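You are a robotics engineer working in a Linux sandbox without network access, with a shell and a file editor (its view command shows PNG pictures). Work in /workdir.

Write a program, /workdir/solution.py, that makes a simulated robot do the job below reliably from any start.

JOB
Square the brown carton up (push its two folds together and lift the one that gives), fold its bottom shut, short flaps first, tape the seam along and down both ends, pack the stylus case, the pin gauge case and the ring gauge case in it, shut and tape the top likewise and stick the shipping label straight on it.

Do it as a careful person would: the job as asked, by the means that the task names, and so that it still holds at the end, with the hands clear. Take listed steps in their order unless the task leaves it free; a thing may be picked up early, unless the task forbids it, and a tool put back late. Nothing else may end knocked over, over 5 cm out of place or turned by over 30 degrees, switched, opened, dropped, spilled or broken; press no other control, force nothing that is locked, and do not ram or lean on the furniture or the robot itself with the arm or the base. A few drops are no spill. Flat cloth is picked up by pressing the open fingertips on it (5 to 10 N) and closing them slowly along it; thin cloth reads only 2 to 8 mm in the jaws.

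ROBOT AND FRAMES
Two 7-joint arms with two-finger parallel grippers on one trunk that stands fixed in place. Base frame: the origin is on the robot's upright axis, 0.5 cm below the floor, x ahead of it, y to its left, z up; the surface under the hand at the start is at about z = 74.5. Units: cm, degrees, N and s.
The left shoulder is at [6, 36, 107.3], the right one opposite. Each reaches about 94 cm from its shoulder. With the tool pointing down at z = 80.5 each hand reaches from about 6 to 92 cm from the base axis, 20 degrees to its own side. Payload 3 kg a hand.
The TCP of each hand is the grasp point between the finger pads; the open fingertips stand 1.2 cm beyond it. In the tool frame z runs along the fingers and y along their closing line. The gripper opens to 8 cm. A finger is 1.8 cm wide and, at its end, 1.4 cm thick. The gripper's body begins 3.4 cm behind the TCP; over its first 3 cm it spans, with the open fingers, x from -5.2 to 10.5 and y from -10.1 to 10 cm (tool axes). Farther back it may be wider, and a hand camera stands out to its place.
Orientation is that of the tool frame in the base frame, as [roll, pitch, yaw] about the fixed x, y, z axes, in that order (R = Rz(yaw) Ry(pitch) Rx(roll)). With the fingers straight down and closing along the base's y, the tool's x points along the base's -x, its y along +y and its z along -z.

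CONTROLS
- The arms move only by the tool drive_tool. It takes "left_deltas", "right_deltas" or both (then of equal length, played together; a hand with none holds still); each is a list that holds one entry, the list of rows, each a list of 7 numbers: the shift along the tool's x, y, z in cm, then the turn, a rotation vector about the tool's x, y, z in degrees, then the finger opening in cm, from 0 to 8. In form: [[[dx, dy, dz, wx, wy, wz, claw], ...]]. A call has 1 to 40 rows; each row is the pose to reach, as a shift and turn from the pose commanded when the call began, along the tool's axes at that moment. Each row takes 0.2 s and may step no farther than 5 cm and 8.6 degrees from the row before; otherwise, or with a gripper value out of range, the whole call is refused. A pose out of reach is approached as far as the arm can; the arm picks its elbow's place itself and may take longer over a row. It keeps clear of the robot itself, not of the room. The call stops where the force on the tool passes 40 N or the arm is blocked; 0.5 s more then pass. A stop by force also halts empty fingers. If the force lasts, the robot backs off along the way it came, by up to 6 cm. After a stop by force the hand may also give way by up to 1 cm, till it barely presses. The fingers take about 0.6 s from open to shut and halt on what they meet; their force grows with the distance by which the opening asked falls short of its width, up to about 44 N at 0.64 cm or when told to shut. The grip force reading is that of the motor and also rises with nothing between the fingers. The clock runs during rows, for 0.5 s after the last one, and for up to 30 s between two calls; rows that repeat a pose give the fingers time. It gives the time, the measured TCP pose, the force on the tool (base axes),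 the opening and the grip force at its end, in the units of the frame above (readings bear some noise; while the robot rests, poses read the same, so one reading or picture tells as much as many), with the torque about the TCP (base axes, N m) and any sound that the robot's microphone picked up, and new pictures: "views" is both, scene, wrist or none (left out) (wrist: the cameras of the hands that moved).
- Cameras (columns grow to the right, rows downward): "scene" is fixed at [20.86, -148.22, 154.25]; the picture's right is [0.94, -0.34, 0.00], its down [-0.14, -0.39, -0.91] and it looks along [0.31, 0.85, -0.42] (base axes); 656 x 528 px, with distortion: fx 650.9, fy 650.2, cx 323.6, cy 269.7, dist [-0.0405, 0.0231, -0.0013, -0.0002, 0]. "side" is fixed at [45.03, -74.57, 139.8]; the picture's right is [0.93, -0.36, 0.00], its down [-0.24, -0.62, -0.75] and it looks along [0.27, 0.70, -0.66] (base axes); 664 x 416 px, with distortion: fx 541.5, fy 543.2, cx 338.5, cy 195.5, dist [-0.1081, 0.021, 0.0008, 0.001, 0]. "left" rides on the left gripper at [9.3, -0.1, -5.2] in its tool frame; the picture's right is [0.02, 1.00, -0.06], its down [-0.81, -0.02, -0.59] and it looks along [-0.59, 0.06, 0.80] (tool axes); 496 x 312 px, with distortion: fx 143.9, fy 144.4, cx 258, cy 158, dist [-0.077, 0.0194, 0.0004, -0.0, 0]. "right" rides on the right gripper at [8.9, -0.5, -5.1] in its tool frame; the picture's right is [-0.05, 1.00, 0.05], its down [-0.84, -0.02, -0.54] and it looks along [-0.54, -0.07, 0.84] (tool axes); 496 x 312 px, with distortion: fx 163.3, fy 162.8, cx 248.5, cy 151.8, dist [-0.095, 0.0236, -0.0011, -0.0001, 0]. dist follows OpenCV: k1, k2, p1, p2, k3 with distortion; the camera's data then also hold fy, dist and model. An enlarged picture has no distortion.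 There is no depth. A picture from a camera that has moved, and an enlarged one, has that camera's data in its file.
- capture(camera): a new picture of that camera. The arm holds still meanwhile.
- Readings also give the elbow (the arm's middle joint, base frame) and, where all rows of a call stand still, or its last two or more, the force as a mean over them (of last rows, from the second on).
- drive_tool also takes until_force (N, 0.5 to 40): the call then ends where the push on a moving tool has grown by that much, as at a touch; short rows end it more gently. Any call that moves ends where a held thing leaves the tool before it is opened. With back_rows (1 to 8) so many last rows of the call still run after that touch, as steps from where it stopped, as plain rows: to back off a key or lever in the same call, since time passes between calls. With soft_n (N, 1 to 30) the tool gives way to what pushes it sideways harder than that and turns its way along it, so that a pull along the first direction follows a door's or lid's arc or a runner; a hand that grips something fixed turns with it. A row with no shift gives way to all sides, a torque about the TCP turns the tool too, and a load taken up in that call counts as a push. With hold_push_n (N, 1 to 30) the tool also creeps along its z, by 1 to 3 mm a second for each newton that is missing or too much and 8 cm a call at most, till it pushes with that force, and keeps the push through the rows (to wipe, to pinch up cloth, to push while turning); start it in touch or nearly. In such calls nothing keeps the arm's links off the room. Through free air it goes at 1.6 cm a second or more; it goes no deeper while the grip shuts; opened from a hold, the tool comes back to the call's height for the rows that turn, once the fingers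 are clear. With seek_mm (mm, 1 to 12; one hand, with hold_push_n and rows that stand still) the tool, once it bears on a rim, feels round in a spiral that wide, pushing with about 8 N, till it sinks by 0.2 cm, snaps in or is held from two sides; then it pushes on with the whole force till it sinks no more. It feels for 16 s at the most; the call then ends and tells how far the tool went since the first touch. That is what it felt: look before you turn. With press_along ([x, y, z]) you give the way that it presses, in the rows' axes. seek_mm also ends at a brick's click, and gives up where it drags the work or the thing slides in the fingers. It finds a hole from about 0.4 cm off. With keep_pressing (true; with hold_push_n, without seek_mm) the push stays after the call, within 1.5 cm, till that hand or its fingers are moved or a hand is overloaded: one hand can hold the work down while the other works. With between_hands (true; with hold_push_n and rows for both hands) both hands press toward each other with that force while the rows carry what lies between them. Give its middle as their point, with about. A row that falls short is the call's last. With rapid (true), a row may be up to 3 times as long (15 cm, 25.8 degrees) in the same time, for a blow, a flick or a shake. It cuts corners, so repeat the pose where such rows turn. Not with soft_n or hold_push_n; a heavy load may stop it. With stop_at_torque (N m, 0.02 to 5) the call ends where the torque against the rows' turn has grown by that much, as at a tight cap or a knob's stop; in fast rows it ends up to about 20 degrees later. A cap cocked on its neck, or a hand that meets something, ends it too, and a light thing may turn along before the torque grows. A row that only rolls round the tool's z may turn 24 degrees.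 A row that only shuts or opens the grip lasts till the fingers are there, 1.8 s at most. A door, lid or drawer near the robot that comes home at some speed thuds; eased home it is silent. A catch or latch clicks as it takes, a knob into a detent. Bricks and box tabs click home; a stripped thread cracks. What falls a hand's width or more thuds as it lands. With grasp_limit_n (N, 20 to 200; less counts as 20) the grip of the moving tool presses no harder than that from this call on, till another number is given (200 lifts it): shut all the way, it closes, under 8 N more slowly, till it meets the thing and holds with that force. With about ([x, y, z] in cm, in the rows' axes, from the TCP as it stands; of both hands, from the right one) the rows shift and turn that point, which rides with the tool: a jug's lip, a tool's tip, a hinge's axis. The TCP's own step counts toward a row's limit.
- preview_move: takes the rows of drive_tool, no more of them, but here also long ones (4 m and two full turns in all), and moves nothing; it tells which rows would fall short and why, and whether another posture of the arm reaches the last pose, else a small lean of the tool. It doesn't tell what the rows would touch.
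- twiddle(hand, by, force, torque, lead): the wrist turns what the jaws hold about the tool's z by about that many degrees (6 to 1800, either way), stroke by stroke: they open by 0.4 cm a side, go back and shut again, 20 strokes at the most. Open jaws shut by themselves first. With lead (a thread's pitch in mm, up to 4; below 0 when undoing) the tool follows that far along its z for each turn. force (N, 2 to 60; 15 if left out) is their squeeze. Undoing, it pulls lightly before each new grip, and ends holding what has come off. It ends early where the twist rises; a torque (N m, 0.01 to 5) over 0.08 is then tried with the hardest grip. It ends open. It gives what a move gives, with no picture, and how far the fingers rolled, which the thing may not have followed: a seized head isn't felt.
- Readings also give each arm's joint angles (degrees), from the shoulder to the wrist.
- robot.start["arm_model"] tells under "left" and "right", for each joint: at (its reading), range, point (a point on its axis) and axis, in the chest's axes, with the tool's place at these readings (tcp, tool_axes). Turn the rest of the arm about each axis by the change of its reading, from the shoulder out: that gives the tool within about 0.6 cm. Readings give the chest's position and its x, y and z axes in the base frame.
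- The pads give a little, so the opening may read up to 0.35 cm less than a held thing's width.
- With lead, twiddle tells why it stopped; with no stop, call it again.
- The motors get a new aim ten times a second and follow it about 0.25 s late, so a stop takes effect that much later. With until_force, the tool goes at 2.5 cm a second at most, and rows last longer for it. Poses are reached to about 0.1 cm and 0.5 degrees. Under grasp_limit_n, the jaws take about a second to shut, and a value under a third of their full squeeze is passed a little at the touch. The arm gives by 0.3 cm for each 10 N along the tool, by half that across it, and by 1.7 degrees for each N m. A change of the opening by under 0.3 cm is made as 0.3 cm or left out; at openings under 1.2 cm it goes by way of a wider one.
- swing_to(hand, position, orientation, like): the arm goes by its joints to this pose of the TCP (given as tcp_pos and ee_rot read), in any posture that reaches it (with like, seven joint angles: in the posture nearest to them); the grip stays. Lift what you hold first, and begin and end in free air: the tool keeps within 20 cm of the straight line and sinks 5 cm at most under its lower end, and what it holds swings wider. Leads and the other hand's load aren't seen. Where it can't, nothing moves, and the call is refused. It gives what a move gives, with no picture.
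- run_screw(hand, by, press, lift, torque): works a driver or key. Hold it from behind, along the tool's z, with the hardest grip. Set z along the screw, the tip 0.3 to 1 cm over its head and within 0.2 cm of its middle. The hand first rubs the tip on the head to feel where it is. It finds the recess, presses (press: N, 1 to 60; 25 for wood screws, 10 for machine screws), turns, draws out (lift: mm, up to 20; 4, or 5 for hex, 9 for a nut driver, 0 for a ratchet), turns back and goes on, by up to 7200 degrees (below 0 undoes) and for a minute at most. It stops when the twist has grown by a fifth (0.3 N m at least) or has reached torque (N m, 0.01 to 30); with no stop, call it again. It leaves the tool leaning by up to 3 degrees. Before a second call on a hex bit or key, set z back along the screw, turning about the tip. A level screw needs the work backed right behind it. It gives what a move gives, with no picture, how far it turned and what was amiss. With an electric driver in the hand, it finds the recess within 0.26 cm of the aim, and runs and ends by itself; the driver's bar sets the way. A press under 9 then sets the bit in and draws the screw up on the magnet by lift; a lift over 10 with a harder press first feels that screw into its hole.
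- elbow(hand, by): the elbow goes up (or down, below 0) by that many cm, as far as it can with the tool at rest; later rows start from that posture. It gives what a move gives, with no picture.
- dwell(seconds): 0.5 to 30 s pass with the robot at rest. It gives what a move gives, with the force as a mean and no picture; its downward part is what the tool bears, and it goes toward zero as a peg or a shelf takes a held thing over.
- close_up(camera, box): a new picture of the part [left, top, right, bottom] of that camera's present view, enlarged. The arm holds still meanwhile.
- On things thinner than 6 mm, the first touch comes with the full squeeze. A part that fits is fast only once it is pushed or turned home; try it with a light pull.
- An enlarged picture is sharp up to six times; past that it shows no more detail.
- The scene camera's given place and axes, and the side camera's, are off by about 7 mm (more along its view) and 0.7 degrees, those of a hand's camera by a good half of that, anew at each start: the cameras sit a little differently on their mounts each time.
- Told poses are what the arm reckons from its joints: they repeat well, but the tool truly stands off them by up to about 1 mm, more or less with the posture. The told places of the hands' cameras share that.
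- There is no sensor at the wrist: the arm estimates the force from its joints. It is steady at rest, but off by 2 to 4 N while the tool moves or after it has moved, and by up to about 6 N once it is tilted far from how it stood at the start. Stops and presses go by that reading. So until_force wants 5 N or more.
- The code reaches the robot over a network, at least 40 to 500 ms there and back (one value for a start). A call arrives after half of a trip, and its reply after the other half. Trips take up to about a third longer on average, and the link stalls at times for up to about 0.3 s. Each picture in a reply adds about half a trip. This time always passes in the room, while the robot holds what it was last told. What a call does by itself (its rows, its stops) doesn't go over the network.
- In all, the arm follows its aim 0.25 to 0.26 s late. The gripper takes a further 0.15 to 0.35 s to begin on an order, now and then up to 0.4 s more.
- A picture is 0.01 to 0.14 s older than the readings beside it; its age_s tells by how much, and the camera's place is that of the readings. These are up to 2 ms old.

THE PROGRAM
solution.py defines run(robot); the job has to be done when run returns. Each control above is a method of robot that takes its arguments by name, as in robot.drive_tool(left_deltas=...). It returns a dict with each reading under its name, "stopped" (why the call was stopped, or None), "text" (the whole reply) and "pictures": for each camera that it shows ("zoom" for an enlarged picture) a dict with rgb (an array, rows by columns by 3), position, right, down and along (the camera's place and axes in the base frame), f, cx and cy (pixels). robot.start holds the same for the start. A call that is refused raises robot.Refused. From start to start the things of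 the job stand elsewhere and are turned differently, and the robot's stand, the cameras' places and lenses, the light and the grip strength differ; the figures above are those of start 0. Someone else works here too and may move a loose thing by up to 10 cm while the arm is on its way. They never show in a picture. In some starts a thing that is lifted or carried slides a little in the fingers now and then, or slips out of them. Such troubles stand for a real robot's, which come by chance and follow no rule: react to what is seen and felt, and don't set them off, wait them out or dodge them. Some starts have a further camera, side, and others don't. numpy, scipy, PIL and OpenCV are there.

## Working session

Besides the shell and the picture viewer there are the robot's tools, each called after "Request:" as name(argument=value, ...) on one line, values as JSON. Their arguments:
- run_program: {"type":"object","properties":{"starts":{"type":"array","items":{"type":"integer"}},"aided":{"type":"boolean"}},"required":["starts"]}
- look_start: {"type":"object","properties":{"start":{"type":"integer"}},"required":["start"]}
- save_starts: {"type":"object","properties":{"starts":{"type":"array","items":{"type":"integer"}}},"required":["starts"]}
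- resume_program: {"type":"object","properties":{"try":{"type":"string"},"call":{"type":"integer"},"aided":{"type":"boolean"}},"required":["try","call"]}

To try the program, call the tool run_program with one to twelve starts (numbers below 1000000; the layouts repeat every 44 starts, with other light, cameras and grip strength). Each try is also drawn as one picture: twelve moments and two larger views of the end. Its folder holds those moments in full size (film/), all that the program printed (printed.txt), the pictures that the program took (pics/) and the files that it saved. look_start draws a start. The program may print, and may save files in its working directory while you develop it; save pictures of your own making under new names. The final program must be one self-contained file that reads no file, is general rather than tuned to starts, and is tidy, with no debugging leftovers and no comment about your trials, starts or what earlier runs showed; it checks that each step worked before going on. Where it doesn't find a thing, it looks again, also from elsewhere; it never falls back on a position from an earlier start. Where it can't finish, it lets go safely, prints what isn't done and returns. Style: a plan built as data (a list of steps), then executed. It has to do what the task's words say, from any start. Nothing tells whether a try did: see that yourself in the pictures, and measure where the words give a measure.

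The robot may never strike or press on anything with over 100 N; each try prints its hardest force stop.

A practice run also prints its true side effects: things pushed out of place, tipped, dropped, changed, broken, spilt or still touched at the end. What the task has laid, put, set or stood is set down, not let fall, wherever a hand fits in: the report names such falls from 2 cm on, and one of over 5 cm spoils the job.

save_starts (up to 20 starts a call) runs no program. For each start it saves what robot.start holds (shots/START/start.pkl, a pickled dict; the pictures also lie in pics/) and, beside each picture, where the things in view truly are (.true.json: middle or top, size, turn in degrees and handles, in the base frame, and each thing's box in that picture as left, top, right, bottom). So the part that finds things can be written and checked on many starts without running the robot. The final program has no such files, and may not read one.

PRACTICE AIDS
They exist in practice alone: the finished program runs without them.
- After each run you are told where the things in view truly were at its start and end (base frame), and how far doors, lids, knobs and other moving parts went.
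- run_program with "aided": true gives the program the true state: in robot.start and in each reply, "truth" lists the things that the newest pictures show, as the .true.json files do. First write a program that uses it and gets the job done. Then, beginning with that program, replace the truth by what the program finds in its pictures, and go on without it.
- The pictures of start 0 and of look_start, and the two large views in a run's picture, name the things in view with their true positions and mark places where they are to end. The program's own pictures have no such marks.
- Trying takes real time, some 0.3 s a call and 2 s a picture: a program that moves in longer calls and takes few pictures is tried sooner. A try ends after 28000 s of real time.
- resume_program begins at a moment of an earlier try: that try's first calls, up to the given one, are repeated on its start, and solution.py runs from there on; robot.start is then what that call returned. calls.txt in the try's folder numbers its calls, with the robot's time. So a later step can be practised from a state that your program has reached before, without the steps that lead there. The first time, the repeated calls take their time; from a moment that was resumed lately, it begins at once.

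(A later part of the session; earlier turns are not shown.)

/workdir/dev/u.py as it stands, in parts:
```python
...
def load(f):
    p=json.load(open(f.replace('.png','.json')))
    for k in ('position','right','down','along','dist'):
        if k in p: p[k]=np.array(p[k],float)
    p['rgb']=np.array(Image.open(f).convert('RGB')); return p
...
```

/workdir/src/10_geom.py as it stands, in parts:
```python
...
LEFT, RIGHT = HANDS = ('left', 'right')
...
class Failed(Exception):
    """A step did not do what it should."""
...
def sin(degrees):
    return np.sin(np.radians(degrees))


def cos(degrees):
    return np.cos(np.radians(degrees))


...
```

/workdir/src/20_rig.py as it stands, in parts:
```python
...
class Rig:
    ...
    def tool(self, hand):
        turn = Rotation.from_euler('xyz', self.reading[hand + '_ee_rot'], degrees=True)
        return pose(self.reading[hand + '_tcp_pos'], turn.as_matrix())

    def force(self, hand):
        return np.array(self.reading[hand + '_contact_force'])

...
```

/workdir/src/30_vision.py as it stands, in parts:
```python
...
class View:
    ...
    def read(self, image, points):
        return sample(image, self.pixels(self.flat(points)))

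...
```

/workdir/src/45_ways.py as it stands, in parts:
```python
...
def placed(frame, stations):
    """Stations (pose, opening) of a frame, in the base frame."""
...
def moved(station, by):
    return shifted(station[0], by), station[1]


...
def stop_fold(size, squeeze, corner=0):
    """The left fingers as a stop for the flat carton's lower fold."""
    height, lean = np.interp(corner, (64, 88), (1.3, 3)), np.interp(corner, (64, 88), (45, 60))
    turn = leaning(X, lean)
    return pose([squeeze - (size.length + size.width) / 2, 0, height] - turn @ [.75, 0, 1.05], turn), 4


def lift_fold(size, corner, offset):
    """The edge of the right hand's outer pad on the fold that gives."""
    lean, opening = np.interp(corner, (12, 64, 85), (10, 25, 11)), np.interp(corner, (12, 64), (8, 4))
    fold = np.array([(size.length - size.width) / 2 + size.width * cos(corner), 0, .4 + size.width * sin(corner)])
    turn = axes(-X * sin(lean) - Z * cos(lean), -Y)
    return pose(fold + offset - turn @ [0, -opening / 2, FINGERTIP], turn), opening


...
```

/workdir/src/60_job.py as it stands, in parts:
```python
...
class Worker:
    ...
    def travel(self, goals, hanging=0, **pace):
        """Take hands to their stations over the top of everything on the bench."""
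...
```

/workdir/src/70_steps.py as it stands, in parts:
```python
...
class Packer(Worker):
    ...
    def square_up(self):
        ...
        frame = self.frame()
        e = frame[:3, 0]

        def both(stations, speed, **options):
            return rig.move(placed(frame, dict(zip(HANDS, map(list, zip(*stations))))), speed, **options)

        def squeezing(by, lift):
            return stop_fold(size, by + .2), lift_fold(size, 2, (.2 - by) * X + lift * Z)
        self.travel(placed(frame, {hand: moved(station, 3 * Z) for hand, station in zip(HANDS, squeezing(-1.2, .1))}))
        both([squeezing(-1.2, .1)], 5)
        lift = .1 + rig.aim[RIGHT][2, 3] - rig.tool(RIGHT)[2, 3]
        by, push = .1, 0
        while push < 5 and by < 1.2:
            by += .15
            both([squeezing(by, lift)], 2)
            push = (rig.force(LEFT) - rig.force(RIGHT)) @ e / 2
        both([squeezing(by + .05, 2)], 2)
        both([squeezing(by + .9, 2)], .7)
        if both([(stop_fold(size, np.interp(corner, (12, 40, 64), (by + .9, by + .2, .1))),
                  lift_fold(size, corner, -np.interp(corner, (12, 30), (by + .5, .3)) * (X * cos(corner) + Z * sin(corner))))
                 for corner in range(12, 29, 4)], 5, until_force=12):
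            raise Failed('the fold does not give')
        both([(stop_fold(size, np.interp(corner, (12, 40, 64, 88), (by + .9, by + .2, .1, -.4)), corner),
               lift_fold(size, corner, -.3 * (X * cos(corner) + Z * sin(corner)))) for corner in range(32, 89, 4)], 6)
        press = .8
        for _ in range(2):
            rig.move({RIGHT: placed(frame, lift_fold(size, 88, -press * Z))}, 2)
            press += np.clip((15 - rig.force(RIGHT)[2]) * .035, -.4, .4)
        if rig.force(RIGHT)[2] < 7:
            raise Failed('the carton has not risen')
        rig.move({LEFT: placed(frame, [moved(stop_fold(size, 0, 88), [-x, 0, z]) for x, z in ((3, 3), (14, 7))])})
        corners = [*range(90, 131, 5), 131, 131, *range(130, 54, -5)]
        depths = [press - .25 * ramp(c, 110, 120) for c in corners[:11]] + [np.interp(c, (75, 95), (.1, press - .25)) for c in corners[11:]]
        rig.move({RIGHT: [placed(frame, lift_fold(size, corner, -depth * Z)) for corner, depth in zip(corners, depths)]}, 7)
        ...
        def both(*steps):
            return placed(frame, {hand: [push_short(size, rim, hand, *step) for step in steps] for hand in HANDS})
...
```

```bash
cd /workdir && cat build.py dev/dbg.py dev/dbg2.py lg.sh see.sh dev/off.py; cat dev/e3.py dev/e4.py
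```

```text
#!/usr/bin/env python3
"""build.py final | [from=RUN:STEP] [last=N] [go] [keep]"""
import sys, glob, base64, pickle, py_compile
src = ''.join(open(f).read() for f in sorted(glob.glob('/workdir/src/*.py')))
opt = dict((a.split('=') + [1])[:2] for a in sys.argv[1:])
if 'final' in opt:
    src = src.replace("    def report(self, *_):\n        pass\n\n", "")
    src = ''.join(l for l in src.splitlines(True) if 'self.report(' not in l and '# dev' not in l)
else:
    state, first = '', 0
    if 'from' in opt:
        r, first = opt['from'].split(':'); d = glob.glob(f'/workdir/runs/{r}*')[0]; raw = open(f'{d}/state_{first}.pkl', 'rb').read()
        state = base64.b64encode(raw).decode(); print('resume', d, 'call', pickle.loads(raw)[-1])
    src += f"\nSTATE={state!r}\nFIRST={first};LAST={opt.get('last', 99)};STOP={'go' not in opt};KEEP={'keep' in opt}\n" + open('/workdir/dev/dbg.py').read() + open('/workdir/dev/dbg2.py').read()
open('/workdir/solution.py', 'w').write(src); py_compile.compile('/workdir/solution.py', doraise=True)


# ================= development layer
import pickle, base64, traceback, time
np.set_printoptions(precision=2, suppress=True, linewidth=200)
def log(*a):
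    with open('log.txt', 'a') as f: print(*a, file=f)
DBG = {'n': 0, 'truth': {}, 'fresh': {}, 'views': []}
_call, _drive, _look = Rig.call, Rig.drive, Rig.look
def call(self, control, **kw):
    DBG['n'] += 1
    r = _call(self, control, **kw)
    if r.get('truth'):
        DBG['fresh'] = {t['name']: t for t in r['truth']}; DBG['truth'].update(DBG['fresh'])
    if control == 'swing_to': log(f"#{DBG['n']} t={r['t']} swing", kw['hand'], np.array(r[kw['hand'] + '_joint angles']).round())
    return r
def drive(self, paths, options):
    try: return _drive(self, paths, options)
    finally:
        r = self.reading; msg = f"#{DBG['n']} t={r['t']}"
        for h, p in paths.items():
            e = apart(p[-1][0], self.tool(h))
            msg += f" {h[0]}:{self.tool(h)[:3,3].round(1)} e={e[0]:.2f} F={self.force(h).round()} g={self.opening(h):.1f}"
        skip = ('stops so far', 't:', 'left_', 'right_', 'chest', 'truth')
        extra = ' | '.join(l for l in r['text'].split('\n') if l and not l.startswith(skip) and 'joints allow' not in l)
        log(' '.join(msg.replace('. ', ' ').replace('.]', ']').split()), angles(), 'TOUCH' if 'as was asked' in extra else extra[:220])
def angles():
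    return ' '.join(f"{''.join(w[0] for w in n[13:].split()[:2])}={t['now']:.0f}" for n, t in sorted(DBG['fresh'].items()) if 'now' in t and n.startswith('brown') and abs(t['now']) > 1.6 and n[13:] not in ('back wall',))
def look(self, hand, at=None):
    v = _look(self, hand, at); v.n = DBG['n']
    DBG['views'].append((DBG['n'], hand, v.picture, v.tool, self.opening(hand), dict(DBG['fresh'])))
    return v
Rig.call, Rig.drive, Rig.look = call, drive, look
from PIL import Image
def report(self, what, score, values, shape, views):
    t = DBG['fresh'].get(what) or DBG['fresh'].get('red ' + what) or (what == 'carton' and self.state == 'standing' and DBG['fresh'].get('brown carton inside'))
    log(f'   {what} {score:.2f}', ' '.join(f'{v:.2f}' for v in values), *(['| true', t.get('centre', t.get('top')), t['yaw']] if t else []), angles() if what == 'carton' else '')
    for v in views:
        im = v.picture['rgb'].copy(); bodies = shape(values); c = np.concatenate(bodies)
        a, b, s, n = outline(bodies, v)
        for p in v.pixels(v.flat(c[a] + s * (c[b] - c[a]))):
            if abs(p).max() < 5000: cv2.circle(im, tuple(int(round(x)) for x in p), 1, (0, 255, 0), -1)
        Image.fromarray(im).save(f"fit_{v.n:03d}_{what.split()[0]}.jpg")
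Worker.report = report
def dump(packer, k):
    rig = packer.rig; state = dict(packer.__dict__); del state['rig']
    eyes = {h: {a: b for a, b in e.items() if a != 'last'} for h, e in rig.eyes.items()}
    if state['bench']: state['bench'] = state['bench'].__dict__
    if state['size']: state['size'] = tuple(state['size'])
    pickle.dump((state, rig.aim, rig.claw, eyes, DBG['n']), open(f'state_{k}.pkl', 'wb'))
_init = Packer.__init__
def init(self, robot):
    _init(self, robot)
    if STATE:
        state, self.rig.aim, self.rig.claw, self.rig.eyes, DBG['n'] = pickle.loads(base64.b64decode(STATE))
        self.__dict__.update(state)
        if self.size: self.size = Size(*self.size)
        if self.bench: b = Bench.__new__(Bench); b.__dict__ = self.bench; self.bench = b
Packer.__init__ = init
def peek(rig, p, r, cam='scene'):
    pic = DBG.get(cam) or DBG.setdefault(cam, rig.call('capture', camera=cam)['pictures'][cam])
    d = np.asarray(p) - pic['position']; z = d @ pic['along']; c = np.array([d @ pic['right'], d @ pic['down']]) / z * pic['f'] + [pic['cx'], pic['cy']]
    size = np.array(pic['rgb'].shape[1::-1]); half = size * min(pic['f'] * r / z / size[1], .5); c = np.clip(c, half, size - half)
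    rig.call('close_up', camera=cam, box=[int(x) for x in np.r_[c - half, c + half]])
def wrapped(k, step):
    def action(packer, *a):
        if DBG.get('step') != k: dump(packer, k)
        DBG['step'] = k
        log(f"== {k} {step.what} (call {DBG['n']})")
        try: return step.action(packer, *a)
        except Exception as e:
            log('!!', repr(e)[:300] if isinstance(e, Failed) else traceback.format_exc()[-900:], [f'{f.name}:{f.lineno}' for f in traceback.extract_tb(e.__traceback__)][1:5])
            if packer.carton is not None: peek(packer.rig, packer.carton[[0, 1, 3]] + 10 * Z, 28)
            if STOP: raise KeyboardInterrupt
            raise
    return step._replace(action=action)
PLAN = [wrapped(k, s) for k, s in enumerate(PLAN)][FIRST:LAST]
_run = run
def run(robot):
    packers = []
    def keep(self, robot): init(self, robot); packers.append(self)
    Packer.__init__ = keep
    try:
        _run(robot); dump(packers[0], LAST); log(f"== end (call {DBG['n']})")
    except KeyboardInterrupt: pass
    except Exception: log('!! crash', traceback.format_exc()[-600:])
    if KEEP: pickle.dump(DBG, open('data.pkl', 'wb'))
#!/bin/bash
# lg.sh [run-prefix] [tail n] : log of a run + montage of its last fits/peeks in /tmp/m.png
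D=$(ls -d /workdir/runs/${1}* | sort -V | tail -1); echo $D; tail -${2:-200} $D/log.txt | cut -c1-260; cat $D/printed.txt
#!/bin/bash
# see.sh cols scale [glob]
D=$(/workdir/last.sh); echo $D; cat $D/log.txt; F=$(ls $D/pics/${3:-*}.png 2>/dev/null | grep -v '/000_')
python3 -c "from PIL import Image; Image.new('RGB',(8,8)).save('/tmp/m.png')"
[ -n "$F" ] && /workdir/mont.py $1 $2 $F; tail -1 $D/calls.txt
import sys,glob,json,pickle,time
sys.path.insert(0,'/workdir/dev')
from PIL import Image
import u
for f in sorted(glob.glob('/workdir/src/*.py')): exec(compile(open(f).read(),f,'exec'))
np.set_printoptions(precision=2,suppress=True,linewidth=200)
def start_view(i,h):
    s=pickle.load(open(f'/workdir/shots/{i}/start.pkl','rb'))
    T=pose(s[h+'_tcp_pos'],Rotation.from_euler('xyz',s[h+'_ee_rot'],degrees=True).as_matrix())
    v=View(s['pictures'][h],T,8,{'mount':np.zeros(6)})
    v.balance(block(range(40,85),range(-70,20),(74,)))
    return v
def draw(v,bodies,im=None,col=(0,255,0),k=1):
    im=cv2.resize(np.uint8(v.picture['rgb']*(.6+.4*v.clear[...,None])),None,fx=k,fy=k,interpolation=cv2.INTER_CUBIC) if im is None else im
    if bodies:
        a,b,s,n=outline(bodies,v);c=np.concatenate(bodies)
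        for p in v.pixels(v.flat(c[a]+s*(c[b]-c[a]))):
            if abs(p).max()<5000: cv2.circle(im,tuple(int(x) for x in (p+.5)*k),1,col,-1)
    return im
def crop(v,im,P,k,size=160):
    p=(v.pixels(v.flat(P))+.5)*k;c=(p.min(0)+p.max(0))/2;r=np.ptp(p,axis=0).max()*.7
    s=size/2/r
    return cv2.warpAffine(im,np.array([[s,0,size/2-s*c[0]],[0,s,size/2-s*c[1]]]),(size,size))
def sheet(ims,cols,f='/tmp/m.png'):
    h=max(i.shape[0] for i in ims);w=max(i.shape[1] for i in ims)
    out=np.zeros((h*((len(ims)-1)//cols+1),w*cols,3),np.uint8)
    for n,i in enumerate(ims):
        if i.ndim==2: i=np.dstack([i]*3)
        out[n//cols*h:n//cols*h+i.shape[0],n%cols*w:n%cols*w+i.shape[1]]=i
    Image.fromarray(out).save(f)
def run(robot):
    g = Rig(robot)
    L = 19.7; W = 14.4
    pic = g.snap('scene')
    T = pose([58, -23.5, 77.3], down(0))
    g.go('right', shifted(T, Z)); g.go('right', shifted(T, -.4 * Z), v=.3)
    g.go('right', shifted(T, -.4 * Z + [-5, -9, 0]), v=1); g.angles()
    g.go('right', shifted(g.aim['right'], 8 * Z))
    t = g.truth['brown carton']; c = np.array(t['centre']); c[2] = 74.85; e = hd(t['yaw']); b = np.cross(e, Z)
    A = c - e * L / 2; B = A + (L + W) * e; Hn = A + L * e + .4 * Z
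    def d(a): return e * np.cos(np.radians(a)) + Z * np.sin(np.radians(a))
    def PL(x, h, lean):
        R = axes(d(lean - 90), Z); return pose(A + x * e + h * Z - R @ [.75, 0, 1.05], R)
    def PR(p, lean, gp):
        R = axes(d(-90 - lean), b); return pose(p - R @ np.array([0, gp / 2 * np.sign(R[:, 1] @ e), 1.2]), R), gp
    def see(): g.zoom_at('scene', pic, c + 4 * e + 5 * Z, 22); g.angles()
    g.claw = {'left': 4, 'right': 8}
    p0 = B + .95 * Z
    g.both(PL(-1.5, 6, 45), PR(p0 + 1.5 * e + 4 * Z, 10, 8)[0])
    g.both(PL(-1.5, 1.3, 45), PR(p0 + 1.5 * e, 10, 8)[0], v=1)
    g.both(PL(.6, 1.3, 45), PR(p0 - .2 * e, 10, 8)[0], v=.4)
    g.go('right', shifted(g.aim['right'], 2 * Z - .1 * e), v=.4)
    for k in range(8):
        g.angles()
        if g.truth['brown carton left wall']['now'] > 4: break
        g.both(shifted(g.aim['left'], .15 * e), shifted(g.aim['right'], -.15 * e), v=.2)
    else: return
    ths = np.arange(12, 66, 4)
    g.play({'left': [(PL(np.interp(t, [12, 64], [.8, .1]), 1.3, 45), 4) for t in ths], 'right': [PR(Hn + (W - .3) * d(t), np.interp(t, [12, 64], [10, 25]), np.interp(t, [12, 64], [8, 4])) for t in ths]}); see()
    def V(t, pre):
        lean = np.interp(t, [64, 100, 145], [28, 28, 18]); a = 4 * np.sin(np.radians(lean)) / np.sin(np.radians(t))
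        C = Hn + W * d(t) + .4 / np.sin(np.radians(t / 2)) * d(t / 2)
        return PR(C - (a + pre) * d(t), lean, 4)
    g.go('right', [shifted(g.aim['right'], 1.0 * e), V(70, -.5)[0]], v=.5); g.angles()
    ths = np.arange(70, 96, 5)
    g.play({'left': [(PL(np.interp(t, [70, 95], [0, -.6]), np.interp(t, [70, 95], [1.3, 3]), np.interp(t, [70, 95], [45, 68])), 4) for t in ths], 'right': [V(t, np.interp(t, [70, 95], [-.5, .2])) for t in ths]}); see()
    g.go('left', shifted(g.aim['left'], -14 * e + 6 * Z)); g.angles()
    for top in (110, 130, 145):
        g.play({'right': [V(t, .2) for t in range(95, top + 1, 5)]}); see()
        g.play({'right': [V(t, 0) for t in range(top, 94, -5)]}); g.angles()
        g.play({'right': [V(t, -.3) for t in range(95, 59, -5)]}); see()
        if top < 145: g.play({'right': [V(t, .2) for t in range(60, 96, 5)]}); g.angles()
def run(robot):
    g = Rig(robot)
    L = 19.7; W = 14.4
    pic = g.snap('scene')
    c = np.array([54.2, -25.0, 74.85]); e = hd(-90); b = np.cross(e, Z)
    A = c - e * L / 2; B = A + (L + W) * e; Hn = A + L * e + .4 * Z
    def d(a): return e * np.cos(np.radians(a)) + Z * np.sin(np.radians(a))
    def PL(x, h, lean):
        R = axes(d(lean - 90), Z); return pose(A + x * e + h * Z - R @ [.75, 0, 1.05], R)
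    def PR(p, lean, gp):
        R = axes(d(-90 - lean), b); return pose(p - R @ np.array([0, gp / 2 * np.sign(R[:, 1] @ e), 1.2]), R), gp
    def see(): g.zoom_at('scene', pic, c + 5 * Z, 22); g.angles()
    g.aim = {'left': PL(.1, 1.3, 45), 'right': PR(Hn + (W - .3) * d(64), 25, 4)[0]}
    def V(t, pre): return PR(Hn + W * d(t) - pre * Z, np.interp(t, [64, 85], [25, 9]), 4)
    g.aim['right'] = V(135, .5)[0]; g.aim['left'] = g.at('left')
    g.play({'right': [V(t, .5) for t in (131, 131, 131, 131)]}); g.angles()
    g.play({'right': [V(t, .5) for t in range(130, 89, -5)] + [V(90, .5)] * 3}); g.angles()
    g.go('left', PL(-.4, 3, 60))
    for t in (90, 80, 70, 60, 50):
        g.go('right', V(t, -.05)[0], v=.7); g.call('dwell', seconds=.6); log(g.force('left'), g.force('right')); g.angles()
    see()
```

```bash
cd /workdir && ./lg.sh 050 22; echo; ls runs | head -60 | tr '\n' ' '; echo; head -30 runs/013*/log.txt | cut -c1-220
```

```text
/workdir/runs/050_start2
   carton 0.93 54.19 -26.46 -66.75 74.86 33.91 24.39 14.35 
   spot 2.68 54.00 -26.00 -61.00 
#35 t=70.7 r:[ 54.2 -26.5 78.8] e=0.07 F=[-1 2 0] g=8.0 l:[ 38 5.6 114.8] e=0.05 F=[-0 1 -0] g=0.0 lw=2 rw=2 
#36 t=72.5 r:[ 54.2 -26.5 77.3] e=0.39 F=[-4 2 12] g=8.0 lw=2 rw=2 
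#37 t=78.1 r:[ 54.1 -26.2 77.3] e=0.43 F=[ 1 -1 10] g=8.0 lw=2 rw=2 
#38 t=79.0 r:[ 53.9 -26.1 80.8] e=0.12 F=[ 0 3 -0] g=8.0 lw=2 rw=2 
#39 t=83.2 l:[ 38 2 114.9] e=0.03 F=[ 0 1 -1] g=0.0 r:[ 37.8 -54 114.8] e=0.18 F=[-0 2 -1] g=0.0  
   carton 0.93 54.10 -26.10 -61.50 74.86 33.91 24.39 14.35 
   spot 2.53 54.10 -26.10 -61.50 
#42 t=92.1 l:[44.8 -9.2 79.4] e=0.10 F=[-2 2 1] g=4.0 r:[ 61 -38.9 80.7] e=0.12 F=[-1 1 1] g=8.0 lw=2 rw=2 
#43 t=93.5 l:[44.9 -9.2 76.4] e=0.05 F=[-2 1 1] g=4.0 r:[ 61 -39 77.7] e=0.09 F=[-0 2 0] g=8.0 lw=2 rw=2 
#44 t=95.0 l:[ 45.6 -10.4 76.4] e=0.14 F=[-4 4 1] g=4.0 r:[ 60.4 -37.8 77.8] e=0.15 F=[ 0 -1 -0] g=8.0 lw=2 rw=2 
#45 t=96.0 l:[ 45.6 -10.4 76.4] e=0.24 F=[-5 7 2] g=4.0 r:[ 60.4 -37.8 77.8] e=0.29 F=[ 2 -3 0] g=8.0 lw=2 rw=2 
#46 t=97.0 l:[ 45.5 -10.4 76.4] e=0.40 F=[-6 10 3] g=4.0 r:[ 60.4 -37.8 77.8] e=0.44 F=[ 3 -6 0] g=8.0 lw=2 rw=2 
#47 t=97.9 l:[ 45.6 -10.4 76.4] e=0.53 F=[-8 12 4] g=4.0 r:[ 60.4 -37.8 77.8] e=0.58 F=[ 5 -9 -0] g=8.0 lw=2 rw=2 
#48 t=98.9 l:[ 45.6 -10.4 76.4] e=0.66 F=[-10 15 5] g=4.0 r:[ 60.3 -37.9 77.8] e=0.75 F=[ 7 -11 0] g=8.0 lw=2 rw=2 
#49 t=99.9 l:[ 45.6 -10.4 76.4] e=0.80 F=[-12 17 6] g=4.0 r:[ 60.3 -37.8 78 ] e=0.90 F=[ 8 -14 -0] g=8.0 lw=2 rw=2 
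#50 t=100.8 l:[ 45.6 -10.4 76.4] e=0.95 F=[-15 20 8] g=4.0 r:[ 60.3 -37.8 78 ] e=1.05 F=[ 11 -17 -0] g=8.0 lw=2 rw=2 
#51 t=101.8 l:[ 45.6 -10.4 76.4] e=1.10 F=[-16 24 8] g=4.0 r:[ 60.3 -37.8 78 ] e=1.20 F=[ 12 -19 -0] g=8.0 lw=2 rw=2 
#52 t=103.5 l:[ 45.7 -10.4 76.4] e=1.15 F=[-17 25 9] g=4.0 r:[ 60.3 -37.8 79.9] e=1.17 F=[ 12 -21 1] g=8.0 lw=2 rw=2 
#53 t=105.2 l:[ 45.8 -10.5 76.5] e=1.83 F=[-3 2 4] g=4.0 r:[ 60.2 -37.8 80 ] e=2.04 F=[-1 1 0] g=8.0 lw=2 rw=2 stopped in row 5 (left hand): the force on the tool passed its limit at 41 N (the readings are from after the stop); the commanded pose is now the me
!! Failed('stopped in row 5 (left hand): the force on the tool passed its limit at 41 N (the readings are from after the stop); the commanded pose is now the measured one') ['square_up:1347', 'both:1334', 'move:185', 'drive:1462']

003_start1 004_start1 005_start2 006_start2 007_start2 008_start2 009_start2 010_start2 011_start2 012_start2 013_start2 014_start2 015_start2 016_start2 017_start1 018_start1 019_start1 020_start1 021_start1 022_start1 023_start2 024_start2 025_start2 026_start2 027_start2 028_start2 029_start2 030_start2 031_start2 032_start2 033_start2 034_start2 035_start2 036_start2 037_start2 038_start2 039_start2 040_start2 041_start2 042_start2 043_start0 044_start0 045_start0 046_start0 047_start10 047_start24 047_start26 047_start3 047_start39 048_start0 049_start15 049_start21 049_start26 049_start3 049_start37 049_start7 050_start2 
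#2 t=10.3 r:[ 58.02 -23.43  78.3 ] e=0.07,0.2 F=[-0.1  0.7 -0.3] g=8.0 
#3 t=12.1 r:[ 58.06 -23.46  77.29] e=0.40,0.4 F=[-3.1  1.8  8.6] g=8.0 
#4 t=15.1 r:[ 53.2  -32.32  77.3 ] e=0.48,0.4 F=[1.  5.1 8. ] g=8.0 
    bb=0.0 bt=0.0 bw=178.0 fb=0.0 ft=0.0 lb=0.0 lt=0.0 lw=2.0 rb=-0.0 rw=2.0 [[54.2, -25.0, 75.0], -90.0, 0]
#5 t=16.2 r:[ 53.02 -32.46  84.82] e=0.09,0.2 F=[-0.5  1.4 -1. ] g=8.0 
#6 t=19.6 l:[ 54.07 -12.4   81.06] e=0.08,0.4 F=[-0.8  0.8 -0.4] g=4.0 r:[ 54.14 -47.09  81.66] e=0.05,0.3 F=[-0.3  0.9  0.3] g=8.0 
#7 t=21.4 l:[ 54.06 -12.46  76.35] e=0.05,0.2 F=[-1.7  0.8  1.9] g=4.0 r:[ 54.12 -47.07  77.68] e=0.05,0.3 F=[0.5 1.4 0.8] g=8.0 
#8 t=23.3 l:[ 54.22 -14.41  76.44] e=0.22,0.2 F=[-1.   5.2  2.8] g=4.0 r:[ 54.14 -45.55  77.66] e=0.14,0.3 F=[-0.3 -2.5 -0.5] g=8.0 
#9 t=25.3 r:[ 54.16 -45.45  79.64] e=0.15,0.2 F=[-0.5 -3.2 -1.8] g=8.0 
    bb=0.0 bt=0.0 bw=178.0 ft=0.0 lb=0.0 lt=0.0 lw=2.1 rb=-0.0 rt=-0.0 rw=2.1 [[54.2, -25.0, 75.6], -90.0, 3]
#10 t=26.2 l:[ 54.25 -14.36  76.43] e=0.40,0.3 F=[-2.6  8.6  4.3] g=4.0 r:[ 54.17 -45.39  79.71] e=0.23,0.4 F=[ 0.  -6.8 -1.6] g=8.0 
    bb=0.0 bt=0.0 bw=177.9 ft=0.0 lb=0.0 lt=0.0 lw=2.1 rb=-0.0 rt=-0.0 rw=2.1 [[54.2, -24.9, 75.6], -90.0, 3]
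#11 t=27.2 l:[ 54.29 -14.38  76.43] e=0.54,0.4 F=[-3.4 13.1  5.7] g=4.0 r:[ 54.17 -45.38  79.72] e=0.37,0.4 F=[ 0.5 -9.9 -1.4] g=8.0 
    bb=0.0 bt=0.0 bw=177.9 ft=0.0 lb=0.0 lt=0.0 lw=2.1 rb=-0.0 rt=-0.0 rw=2.1 [[54.2, -25.0, 75.6], -90.0, 3]
#12 t=28.1 l:[ 54.3  -14.38  76.43] e=0.68,0.4 F=[-3.3 15.9  5.8] g=4.0 r:[ 54.2  -45.37  79.75] e=0.52,0.5 F=[  0.5 -13.4  -0.7] g=8.0 
    bb=0.0 bt=0.0 bw=177.9 ft=0.0 lb=0.0 lt=0.0 lw=2.1 rb=-0.0 rt=-0.0 rw=2.1 [[54.2, -25.0, 75.6], -90.0, 4]
#13 t=29.1 l:[ 54.37 -14.42  76.45] e=0.81,0.3 F=[-3.5 17.6  6.2] g=4.0 r:[ 54.22 -45.36  79.77] e=0.66,0.8 F=[  0.5 -15.4  -0.8] g=8.0 
    bb=0.0 bt=0.0 bw=177.9 ft=0.0 lb=0.0 lt=0.0 lw=2.1 rb=-0.0 rt=-0.0 rw=2.1 [[54.3, -25.0, 75.6], -90.0, 4]
#14 t=30.1 l:[ 54.4  -14.44  76.46] e=0.94,0.5 F=[-3.4 21.7  6.5] g=4.0 r:[ 54.25 -45.23  79.87] e=0.70,1.0 F=[ -0.1 -16.6   0.5] g=8.0 
    bb=-0.0 bt=-0.0 bw=168.9 ft=0.0 lb=-0.0 lt=-0.0 lw=11.2 rb=-0.0 rt=-0.0 rw=11.1 [[54.3, -25.0, 75.0], -90.0, 0]
#15 t=33.6 l:[ 54.27 -13.8   76.64] e=0.43,0.3 F=[-1.2  6.9  5.4] g=4.0 r:[ 54.14 -39.96  90.  ] e=0.20,0.5 F=[ 1.1 -1.9  3.8] g=3.98 
    bb=-0.0 bt=-0.0 bw=116.9 ft=0.0 lb=-0.0 lt=-0.0 lw=63.1 rb=-0.0 rt=-0.0 rw=63.1 [[54.2, -24.9, 75.0], -90.0, 0]
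#17 t=36.2 r:[ 54.18 -39.28  90.45] e=0.88,1.0 F=[-3.5 -8.9 17. ] g=3.98 
    bb=-0.0 bt=-0.0 bw=113.1 ft=0.0 lb=-0.0 lt=-0.0 lw=66.9 rb=-0.0 rt=-0.0 rw=66.9 [[54.2, -25.0, 75.0], -90.0, 0]
#18 t=38.2 l:[ 54.14 -13.32  77.52] e=0.09,4.3 F=[-1.9  2.   1.6] g=4.0 r:[ 54.42 -34.36  91.72] e=2.26,2.0 F=[0.4 1.5 5.3] g=3.96 stopped in row 6 (right hand): the force on the tool passed its limit at 45 N (the readin
```

```bash
cd /workdir && cat dev/e2.py; for r in 008 009 010 011 012; do echo == $r; grep -v '^    bb=0.0 bt=0.0 bw=17[78]' runs/$r*/log.txt | sed -n 5,11p | cut -c1-170; done
```

```text
def run(robot):
    g = Rig(robot)
    t = g.truth['brown carton']
    c = np.array(t['centre']); e = hd(t['yaw']); z0 = t['foot_top_z'][0]; c[2] = z0
    L = t['size'][0]; W = g.truth['brown carton inside']['size'][1] + 1.2
    m = c + e * W / 2
    g.go('right', pose(m + 3.5 * Z, down(3)))
    g.go('right', pose(m + 1 * Z, down(3)), v=.2, until_force=8)
    g.go('right', turned(shifted(g.aim['right'], [-8, -4, -.1]), m + [-8, -4, 0], Z, -3), v=1, views='scene'); g.angles()
    g.go('right', shifted(g.aim['right'], 8 * Z))
    t = g.truth['brown carton']
    c = np.array(t['centre']); e = hd(t['yaw']); c[2] = z0
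    A = c - e * L / 2; Hn = c + e * L / 2
    RL = axes(-Z + e * np.tan(np.radians(18)), -e); RR = axes(-Z, e)
    g.both(pose(A - 2.5 * e + 8 * Z, RL), pose(Hn + (W + 2.5) * e + 8 * Z, RR))
    g.both(pose(A - 2.5 * e + 2.5 * Z, RL), pose(Hn + (W + 2.5) * e + 2.5 * Z, RR))
    for h in ('left', 'right'):
        g.go(h, shifted(g.aim[h], -3 * Z), v=.2, until_force=6)
        g.go(h, shifted(g.aim[h], .15 * Z))
    g.go('left', shifted(g.aim['left'], 1.2 * e), v=.3)
    g.go('right', shifted(g.aim['right'], -4 * e), v=.2, until_force=6, views='scene'); g.angles()
    T0 = g.aim['right']; r = W
    pic = g.r['pictures']['scene']
    for th0 in range(0, 75, 15):
        g.go('right', [shifted(T0, (r - .2) * (e * np.cos(x) + Z * np.sin(x)) - r * e) for x in np.radians(np.arange(th0 + 3, th0 + 16, 3))])
        g.zoom_at('scene', pic, Hn + 5 * Z, 20); g.angles()
    g.go('right', shifted(g.aim['right'], 14 * e), v=1)
    g.zoom_at('scene', pic, Hn + 5 * Z, 20); g.angles()
== 008
#11 t=25.8 l:[54.97  0.01 95.01] e=0.03,0.0 F=[-0.2 -0.3  0.7] g=8.0 r:[ 54.65 -15.08  92.83] e=2.00,8.2 F=[4.  3.4 0. ] g=8.0 the right wrist leant on something, up to 3
#14 t=29.8 l:[58.98 -4.   95.01] e=0.02,0.3 F=[-0.6 -0.5 -0.6] g=8.0 
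#16 t=31.6 l:[55.06 -3.94 95.01] e=0.09,0.3 F=[-0.1 -0.5 -0.8] g=0.0 
#17 t=33.0 l:[55.04 -3.94 95.  ] e=0.07,0.3 F=[-0.4 -0.5 -0.7] g=0.0 
== 009
#5 t=18.0 r:[ 59.14 -41.2   77.73] e=0.25,0.1 F=[-0.3 -6.   0.8] g=4.0 
#7 t=19.8 l:[59.26 -5.43 76.27] e=0.59,0.4 F=[-0.7 13.8  2.7] g=4.0 r:[ 59.14 -41.22  78.08] e=0.62,0.3 F=[ -0.6 -12.    0.5] g=4.0 
#9 t=21.6 l:[59.29 -5.43 76.28] e=0.94,0.7 F=[-2.4 21.1  4.7] g=4.0 r:[ 59.09 -41.17  78.39] e=0.92,0.5 F=[  0.  -21.1   0.7] g=4.0 
#11 t=23.4 l:[59.43 -5.47 76.26] e=1.27,0.9 F=[-1.9 27.1  5.8] g=4.0 r:[ 59.12 -41.01  78.81] e=1.12,0.5 F=[ -0.7 -24.5   3.5] g=4.0 
    bb=0.0 bt=0.0 bw=166.8 ft=0.0 lb=-0.0 lt=-0.0 lw=13.3 rb=-0.0 rt=-0.0 rw=13.3 [[59.2, -16.2, 75.0], -90.0, 0]
== 010
#6 t=29.9 l:[59.26 -4.64 76.27] e=0.75,0.6 F=[ 0.4 14.  -2.3] g=4.0 
#7 t=32.0 r:[ 59.12 -41.07  78.43] e=0.12,0.2 F=[-0.1 -1.   1.6] g=4.0 
    bb=-0.0 bt=-0.0 bw=165.8 ft=0.0 lb=-0.0 lt=-0.0 lw=14.2 rb=-0.0 rt=-0.0 rw=14.2 [[59.0, -16.2, 75.2], -90.0, 1]
#9 t=35.6 r:[ 59.1  -32.21  87.26] e=0.24,0.2 F=[-0.3 -4.8  0.8] g=4.0 
    bb=0.0 bt=0.0 bw=107.1 ft=0.0 lb=0.0 lt=0.0 lw=72.9 rb=-0.0 rt=-0.0 rw=72.9 [[59.1, -16.7, 75.1], -90.0, 0]
#11 t=39.1 r:[ 59.16 -40.95  78.42] e=0.08,0.2 F=[-0.1  1.7 -0.1] g=4.0 
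    bt=0.0 bw=153.6 fb=0.0 ft=0.0 lb=0.0 lt=0.0 lw=26.4 rb=-0.0 rt=-0.0 rw=26.4 [[59.0, -16.4, 75.0], -90.0, 0]
== 011
(4, 0.05, 0, -10, 0.2, 2) [(19, 2.0), (22, 10.3)] 56
(4, 0.05, 1, 10, 0.2, 2) [(19, 2.0), (21, 2.0), (26, 2.0), (29, 2.0), (33, 2.0), (-1, 2.0), (-1, 2.0), (-1, 2.0), (-1, 2.0), (-1, 2.0)] 72
(4, 0.05, 1, 10, 0.6, 2) [(3, 2.0), (5, 2.0), (10, 2.3), (11, 7.9)] 81
(-6, 0.05, 1, 10, 0.6, 2) [(2, 2.0), (5, 2.0), (8, 2.0), (12, 2.0), (13, 8.8)] 91
(4, 0.05, 1, 10, 0.6, 1) [(4, 2.0), (8, 2.0), (10, 2.0), (13, 6.5)] 100
(10, 0.1, 1, 10, 0.6, 2) [(6, 2.0), (8, 2.0), (10, 8.2)] 108
== 012
#6 t=16.6 r:[ 57.99 -27.48  84.86] e=0.05,0.2 F=[-0.3  0.4  0.2] g=8.0 
#7 t=19.9 l:[59.08 -7.37 81.1 ] e=0.12,0.4 F=[-1.   1.5  0. ] g=4.0 r:[ 59.09 -42.05  81.63] e=0.08,0.4 F=[-0.5  2.   0.9] g=8.0 
#8 t=21.6 l:[59.06 -7.43 78.42] e=2.06,0.5 F=[-1.8  1.1  1.7] g=4.0 r:[ 59.16 -42.09  78.84] e=1.17,0.2 F=[-0.2  1.6 -0.7] g=8.0 stopped in row 5 (left hand): the force o
#9 t=23.9 l:[59.48 -9.57 78.04] e=1.72,3.5 F=[-1.4  1.  32.5] g=4.0 r:[ 59.09 -40.4   77.69] e=0.03,0.4 F=[ 0.6  1.2 -0.2] g=8.0 
#10 t=25.9 r:[ 59.04 -40.27  79.73] e=0.09,0.3 F=[0.5 1.3 0.4] g=8.0 
#11 t=27.0 l:[59.49 -9.58 78.02] e=0.14,0.1 F=[-3.4  4.8 32.6] g=4.0 r:[ 59.03 -40.19  79.67] e=0.07,0.4 F=[ 0.4  1.4 -0.3] g=8.0 
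#12 t=28.0 l:[59.51 -9.58 78.01] e=0.29,0.3 F=[-5.2  6.4 33.4] g=4.0 r:[ 59.07 -40.01  79.7 ] e=0.04,0.3 F=[ 0.3  0.1 -0.3] g=8.0 
```

```bash
cd /workdir && python3 - <<'E'
import re
p='src/45_ways.py'; s=open(p).read()
s=s.replace('''    """The left fingers as a stop for the flat carton's lower fold."""
    height, lean = np.interp(corner, (64, 88), (1.3, 3)), np.interp(corner, (64, 88), (45, 60))
''','''    """The left fingers as a stop for the lower fold. The carton only buckles open if they meet its very middle."""
    height, lean = (np.interp(corner, (12, 32, 64, 88), run) for run in ((.5, 1.3, 1.3, 3), (10, 45, 45, 60)))
''')
open(p,'w').write(s)
p='src/70_steps.py'; s=open(p).read()
a=s.index("        self.travel(placed(frame, {hand: moved(station, 3 * Z)"); b=s.index("        press = .8\n")
s=s[:a]+'''        self.travel(placed(frame, {hand: moved(station, 3 * Z) for hand, station in zip(HANDS, squeezing(-1.2, 0))}))
        both([squeezing(-1.2, .05)], 5)
        lift = .1 + rig.aim[RIGHT][2, 3] - rig.tool(RIGHT)[2, 3]
        by, push = 0, 0
        while push < 5:
            by += .15
            if by > 1.3:
                raise Failed('the folds are not felt')
            both([squeezing(by, lift)], 2)
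            push = (rig.force(RIGHT) - rig.force(LEFT)) @ e / 2
        both([squeezing(by + .05, 2)], 2)
        both([squeezing(by + .7, 2)], .7)
        arc = [(stop_fold(size, np.interp(corner, (12, 40, 64, 88), (by + .9, by + .2, .1, -.4)), corner),
                lift_fold(size, corner, -np.interp(corner, (12, 30), (by + .3, .3)) * (X * cos(corner) + Z * sin(corner))))
               for corner in range(12, 89, 4)]
        if both(arc[:9], 5, until_force=14):
            raise Failed('the fold does not give')
        both(arc[9:], 6)
'''+s[b:]
open(p,'w').write(s)
E
./build.py from=050:2
```

```text
resume /workdir/runs/050_start2 call 24
```

Request:
resume_program(try="050_start2", call=24, aided=true)

```text
start 2: the program ran to its end; ended at 89 s after 20 calls; force stops 0; side effects: none; picture: runs/051_start2/film.png
truly, at the start (base frame, cm): brown carton middle [64.6, -13.0, 75.0], turned -87.0 degrees; stylus case middle [64.8, 15.0, 76.2], turned -15.0 degrees; brown carton inside top [60.2, -13.2, 82.4], turned -87.0 degrees; pin gauge case middle [62.2, 3.1, 76.4], turned -134.0 degrees; ring gauge case middle [76.2, 5.6, 76.5], turned -95.0 degrees; shipping label middle [86.7, 12.5, 82.4], turned -100.0 degrees; brown carton back bottom flap middle [56.6, -27.9, 75.9], turned to 0.0 degrees (shut 90.0, open 0.0); brown carton right bottom flap middle [57.2, -30.5, 75.3], turned to -0.0 degrees (shut 90.0, open 0.0); brown carton back wall middle [65.3, -27.4, 75.9], turned to 178.0 degrees (shut 90.0, open 0.0); brown carton right wall middle [65.5, -30.1, 75.3], turned to 2.0 degrees (shut 90.0, open 0.0); brown carton front bottom flap middle [55.9, -13.5, 75.0], turned to 0.0 degrees (shut 90.0, open 0.0); brown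 carton left bottom flap middle [56.1, -10.8, 75.7], turned to 0.0 degrees (shut 90.0, open 0.0); brown carton back top flap middle [74.0, -27.0, 75.9], turned to 0.0 degrees (shut 90.0, open 0.0); brown carton right top flap middle [73.8, -29.6, 75.3], turned to -0.0 degrees (shut 90.0, open 0.0); brown carton left wall middle [64.5, -10.4, 75.7], turned to 2.0 degrees (shut 90.0, open 0.0); brown carton front top flap middle [73.3, -12.6, 75.0], turned to 0.0 degrees (shut 90.0, open 0.0)
truly, at the end (base frame, cm): brown carton middle [50.8, -19.6, 75.0], turned -62.0 degrees; stylus case middle [64.8, 15.0, 76.2], turned -15.0 degrees; brown carton inside top [46.9, -21.7, 82.4], turned -62.0 degrees; pin gauge case middle [62.2, 3.1, 76.4], turned -134.0 degrees; ring gauge case middle [76.2, 5.6, 76.5], turned -95.0 degrees; shipping label middle [86.7, 12.5, 82.4], turned -100.0 degrees; brown carton right wall middle [58.9, -34.7, 75.3], turned to 2.0 degrees (shut 90.0, open 0.0); brown carton back wall middle [57.6, -32.3, 75.9], turned to 178.0 degrees (shut 90.0, open 0.0); brown carton right bottom flap middle [51.5, -38.6, 75.3], turned to -0.0 degrees (shut 90.0, open 0.0); brown carton right top flap middle [66.2, -30.7, 75.3], turned to -0.0 degrees (shut 90.0, open 0.0); brown carton left wall middle [49.6, -17.3, 75.7], turned to 2.0 degrees (shut 90.0, open 0.0); brown carton back bottom flap middle [50.0, -36.4, 75.9], turned to 0.0 degrees (shut 90.0, open 0.0); brown carton back top flap middle [65.3, -28.2, 75.9], turned to 0.0 degrees (shut 90.0, open 0.0); brown carton left top flap middle [56.9, -13.3, 75.7], turned to 0.0 degrees (shut 90.0, open 0.0); brown carton left bottom flap middle [42.2, -21.2, 75.7], turned to 0.0 degrees (shut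 90.0, open 0.0); brown carton front top flap middle [58.5, -15.5, 75.0], turned to 0.0 degrees (shut 90.0, open 0.0)
truly, parts that move: brown carton back bottom flap turns from 90 (shut) to 0 (open) degrees: 0 at the start, 0 to 0 on the way, 0 at the end; brown carton right bottom flap turns from 90 (shut) to 0 (open) degrees: -0 at the start, -0 to -0 on the way, -0 at the end; brown carton back wall turns from 90 (shut) to 0 (open) degrees: 178 at the start, 178 to 178 on the way, 178 at the end; brown carton right wall turns from 90 (shut) to 0 (open) degrees: 2 at the start, 2 to 2 on the way, 2 at the end; brown carton front bottom flap turns from 90 (shut) to 0 (open) degrees: 0 at the start, 0 to 0 on the way, 0 at the end; brown carton left bottom flap turns from 90 (shut) to 0 (open) degrees: 0 at the start, 0 to 0 on the way, 0 at the end; brown carton back top flap turns from 90 (shut) to 0 (open) degrees: 0 at the start, 0 to 0 on the way, 0 at the end; brown carton right top flap turns from 90 (shut) to 0 (open) degrees: -0 at the start, -0 to -0 on the way, -0 at the end
```

```bash
cd /workdir && ./lg.sh 051 45
```

```text
/workdir/runs/051_start2
== 2 square the carton up (call 24)
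#25 t=40.4 l:[ 46.9 7.7 114.8] e=0.07 F=[-2 1 0] g=0.0 r:[ 46.8 -48.4 114.7] e=0.18 F=[ 1 1 -0] g=0.0  
   carton 0.97 64.94 -20.38 -87.56 74.86 33.91 24.39 14.35 
   spot 3.90 54.00 -26.00 -61.00 
#28 t=46.6 r:[ 64.9 -20.4 78.8] e=0.08 F=[ 0 1 -0] g=8.0 l:[ 46.9 11.5 114.9] e=0.09 F=[-1 -1 -0] g=0.0 lw=2 rw=2 
#29 t=48.4 r:[ 65 -20.4 77.3] e=0.39 F=[-4 1 10] g=8.0 lw=2 rw=2 
#30 t=55.6 r:[ 54.2 -26.2 77.3] e=0.43 F=[ 1 -2 10] g=8.0 lw=2 rw=2 
#31 t=56.7 r:[ 54 -26 80.8] e=0.13 F=[-1 3 0] g=8.0 lw=2 rw=2 
#32 t=60.6 l:[ 38 2 114.8] e=0.06 F=[-0 0 1] g=0.0 r:[ 37.9 -54 114.8] e=0.15 F=[1 3 0] g=0.0  
   carton 0.94 54.33 -26.41 -68.06 74.86 33.91 24.39 14.35 
   spot 2.70 54.00 -26.00 -61.00 
#35 t=66.7 r:[ 54.3 -26.4 78.8] e=0.08 F=[-0 3 0] g=8.0 l:[ 38 5.6 114.8] e=0.02 F=[-1 1 0] g=0.0 lw=2 rw=2 
#36 t=68.4 r:[ 54.3 -26.4 77.3] e=0.40 F=[-3 1 13] g=8.0 lw=2 rw=2 
#37 t=74.0 r:[ 54.2 -26.1 77.3] e=0.45 F=[ 0 -1 10] g=8.0 lw=2 rw=2 
#38 t=75.0 r:[ 54 -26.1 80.8] e=0.11 F=[-0 2 -0] g=8.0 lw=2 rw=2 
#39 t=78.9 l:[ 38 2 114.8] e=0.05 F=[-1 -1 0] g=0.0 r:[ 37.9 -54 114.7] e=0.18 F=[0 2 0] g=0.0  
   carton 0.94 54.20 -26.12 -62.09 74.86 33.91 24.39 14.35 
   spot 2.49 54.20 -26.12 -62.09 
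#42 t=87.6 l:[45.4 -9.3 86.2] e=6.93 F=[-0 0 -0] g=4.0 r:[ 61 -39 84.2] e=3.61 F=[0 2 0] g=8.0 lw=2 rw=2 left hand out of reach, approached as far as the arm can: row 24 (row 24: joint 7 at its end (1 is at the shoulder); short by 3.0 cm and 1.0 degrees)
!! Failed('a pose is out of reach') ['square_up:1338', 'travel:998', 'move:185', 'drive:1464']
```

```bash
cd /workdir && cat dev/kin.py && python3 - <<'E'
import pickle
s=pickle.load(open('/workdir/shots/2/start.pkl','rb'))
for h in ('left','right'):
    m=s['arm_model'][h]
    print(h, m if not isinstance(m,dict) else {k:(v if k!='joints' else None) for k,v in m.items()})
    for j in m['joints']: print(j)
E
```

```text
import numpy as np
from scipy.spatial.transform import Rotation as Rot
LO=np.array([-164,-99,-164,6,-164,-33,-209.]); HI=np.array([164,99,164,174,164,179,119.])
SH={'left':np.array([6,36,107.3]),'right':np.array([6,-36,107.3])}
SG={'right':np.ones(7),'left':np.array([-1,1,-1,1,-1,1,-1.])}
HOME=np.array([0,0,0,120,0,60,0.])
OFF=np.array([[0,0,0],[0,0,0],[0,0,31.6],[8.25,0,0],[-8.25,0,38.4],[0,0,0],[-8.8,0,0]],float)
def chain(h,q):
    p=SH[h].copy();R=np.eye(3);P=[];A=[];Rs=[]
    sg=SG[h]
    for i,a in enumerate(np.radians(q)*sg):
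        p=p+R@OFF[i];c,s=np.cos(a),np.sin(a)
        R=R@(np.array([[c,0,s],[0,1,0],[-s,0,c]]) if i%2 else np.array([[c,-s,0],[s,c,0],[0,0,1]]))
        P.append(p);A.append(sg[i]*R[:,1 if i%2 else 2]);Rs.append(R)
    T=np.eye(4);T[:3,:3]=R;T[:3,3]=p+20.7*R[:,2]
    return T,np.array(P),np.array(A),Rs
def ik(h,T,q,it=30,pull=0.,home=HOME):
    q=np.array(q,float)
    for k in range(it):
        F,P,A,_=chain(h,q)
        e=np.r_[(T[:3,3]-F[:3,3])/30,Rot.from_matrix(T[:3,:3]@F[:3,:3].T).as_rotvec()]
        J=np.vstack([np.cross(A,F[:3,3]-P).T/30,A.T])
        Ji=J.T@np.linalg.inv(J@J.T+1e-3*np.eye(6))
        d=np.degrees(Ji@e)
        if pull and k<it-6:
            gq=(home-q)*np.array([1,1,1,.3,.5,.3,.1])+2*np.maximum(0,LO+25-q)-2*np.maximum(0,q-HI+25)
            d+=pull*(np.eye(7)-Ji@J)@gq
        elif np.linalg.norm(e)<1e-3: break
        q=np.clip(q+d*min(1,20/(np.abs(d).max()+1e-9)),LO,HI)
    return q,np.linalg.norm(e)*30
def margin(q): return np.minimum(q-LO,HI-q).min()
def follow(h,Ts,q=HOME,pull=.1,show=True):
    from lib0 import blend,gap
    A=chain(h,q)[0]
    for B in Ts:
        d,a=gap(A,B);n=max(1,int(max(d/5,a/10)));worst=0;m=999
        for k in range(n):
            q,e=ik(h,blend(A,B,(k+1)/n),q,12,pull);worst=max(worst,e);m=min(m,margin(q))
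        A=B;P=chain(h,q)[1]
        if show: print(h,'q',q.round(0),'err %.1f margin %.0f'%(worst,m),'elbow',P[3].round(0),'wrist',P[5].round(0))
    return q
left {'at': [8.76, -12.59, 6.14, 131.8, 1.51, 60.74, 14.02], 'range': [[-164.0, 164.0], [-99.0, 99.0], [-164.0, 164.0], [6.0, 174.0], [-164.0, 164.0], [-33.0, 179.0], [-209.0, 119.0]], 'point': [[6.0, 36.0, 0.0], [6.0, 36.0, 0.0], [-0.81, 37.05, 30.84], [6.97, 34.96, 32.63], [43.33, 25.66, 21.05], [43.33, 25.66, 21.05], [51.87, 23.54, 10.35]], 'axis': [[0.0, 0.0, -1.0], [0.1523, 0.9883, 0.0], [0.2154, -0.0332, -0.976], [0.2545, 0.9668, 0.0233], [-0.8464, 0.2111, 0.4889], [0.2421, 0.9703, 0.0002], [0.0001, -0.0003, 1.0]], 'slides': [False, False, False, False, False, False, False], 'tcp': [51.87, 23.54, 0.35], 'tool_axes': [[-1.0, -0.0001, 0.0001], [-0.0001, 1.0, 0.0003], [-0.0001, 0.0003, -1.0]]}Traceback (most recent call last):
  File "<stdin>", line 6, in <module>
KeyError: 'joints'
```

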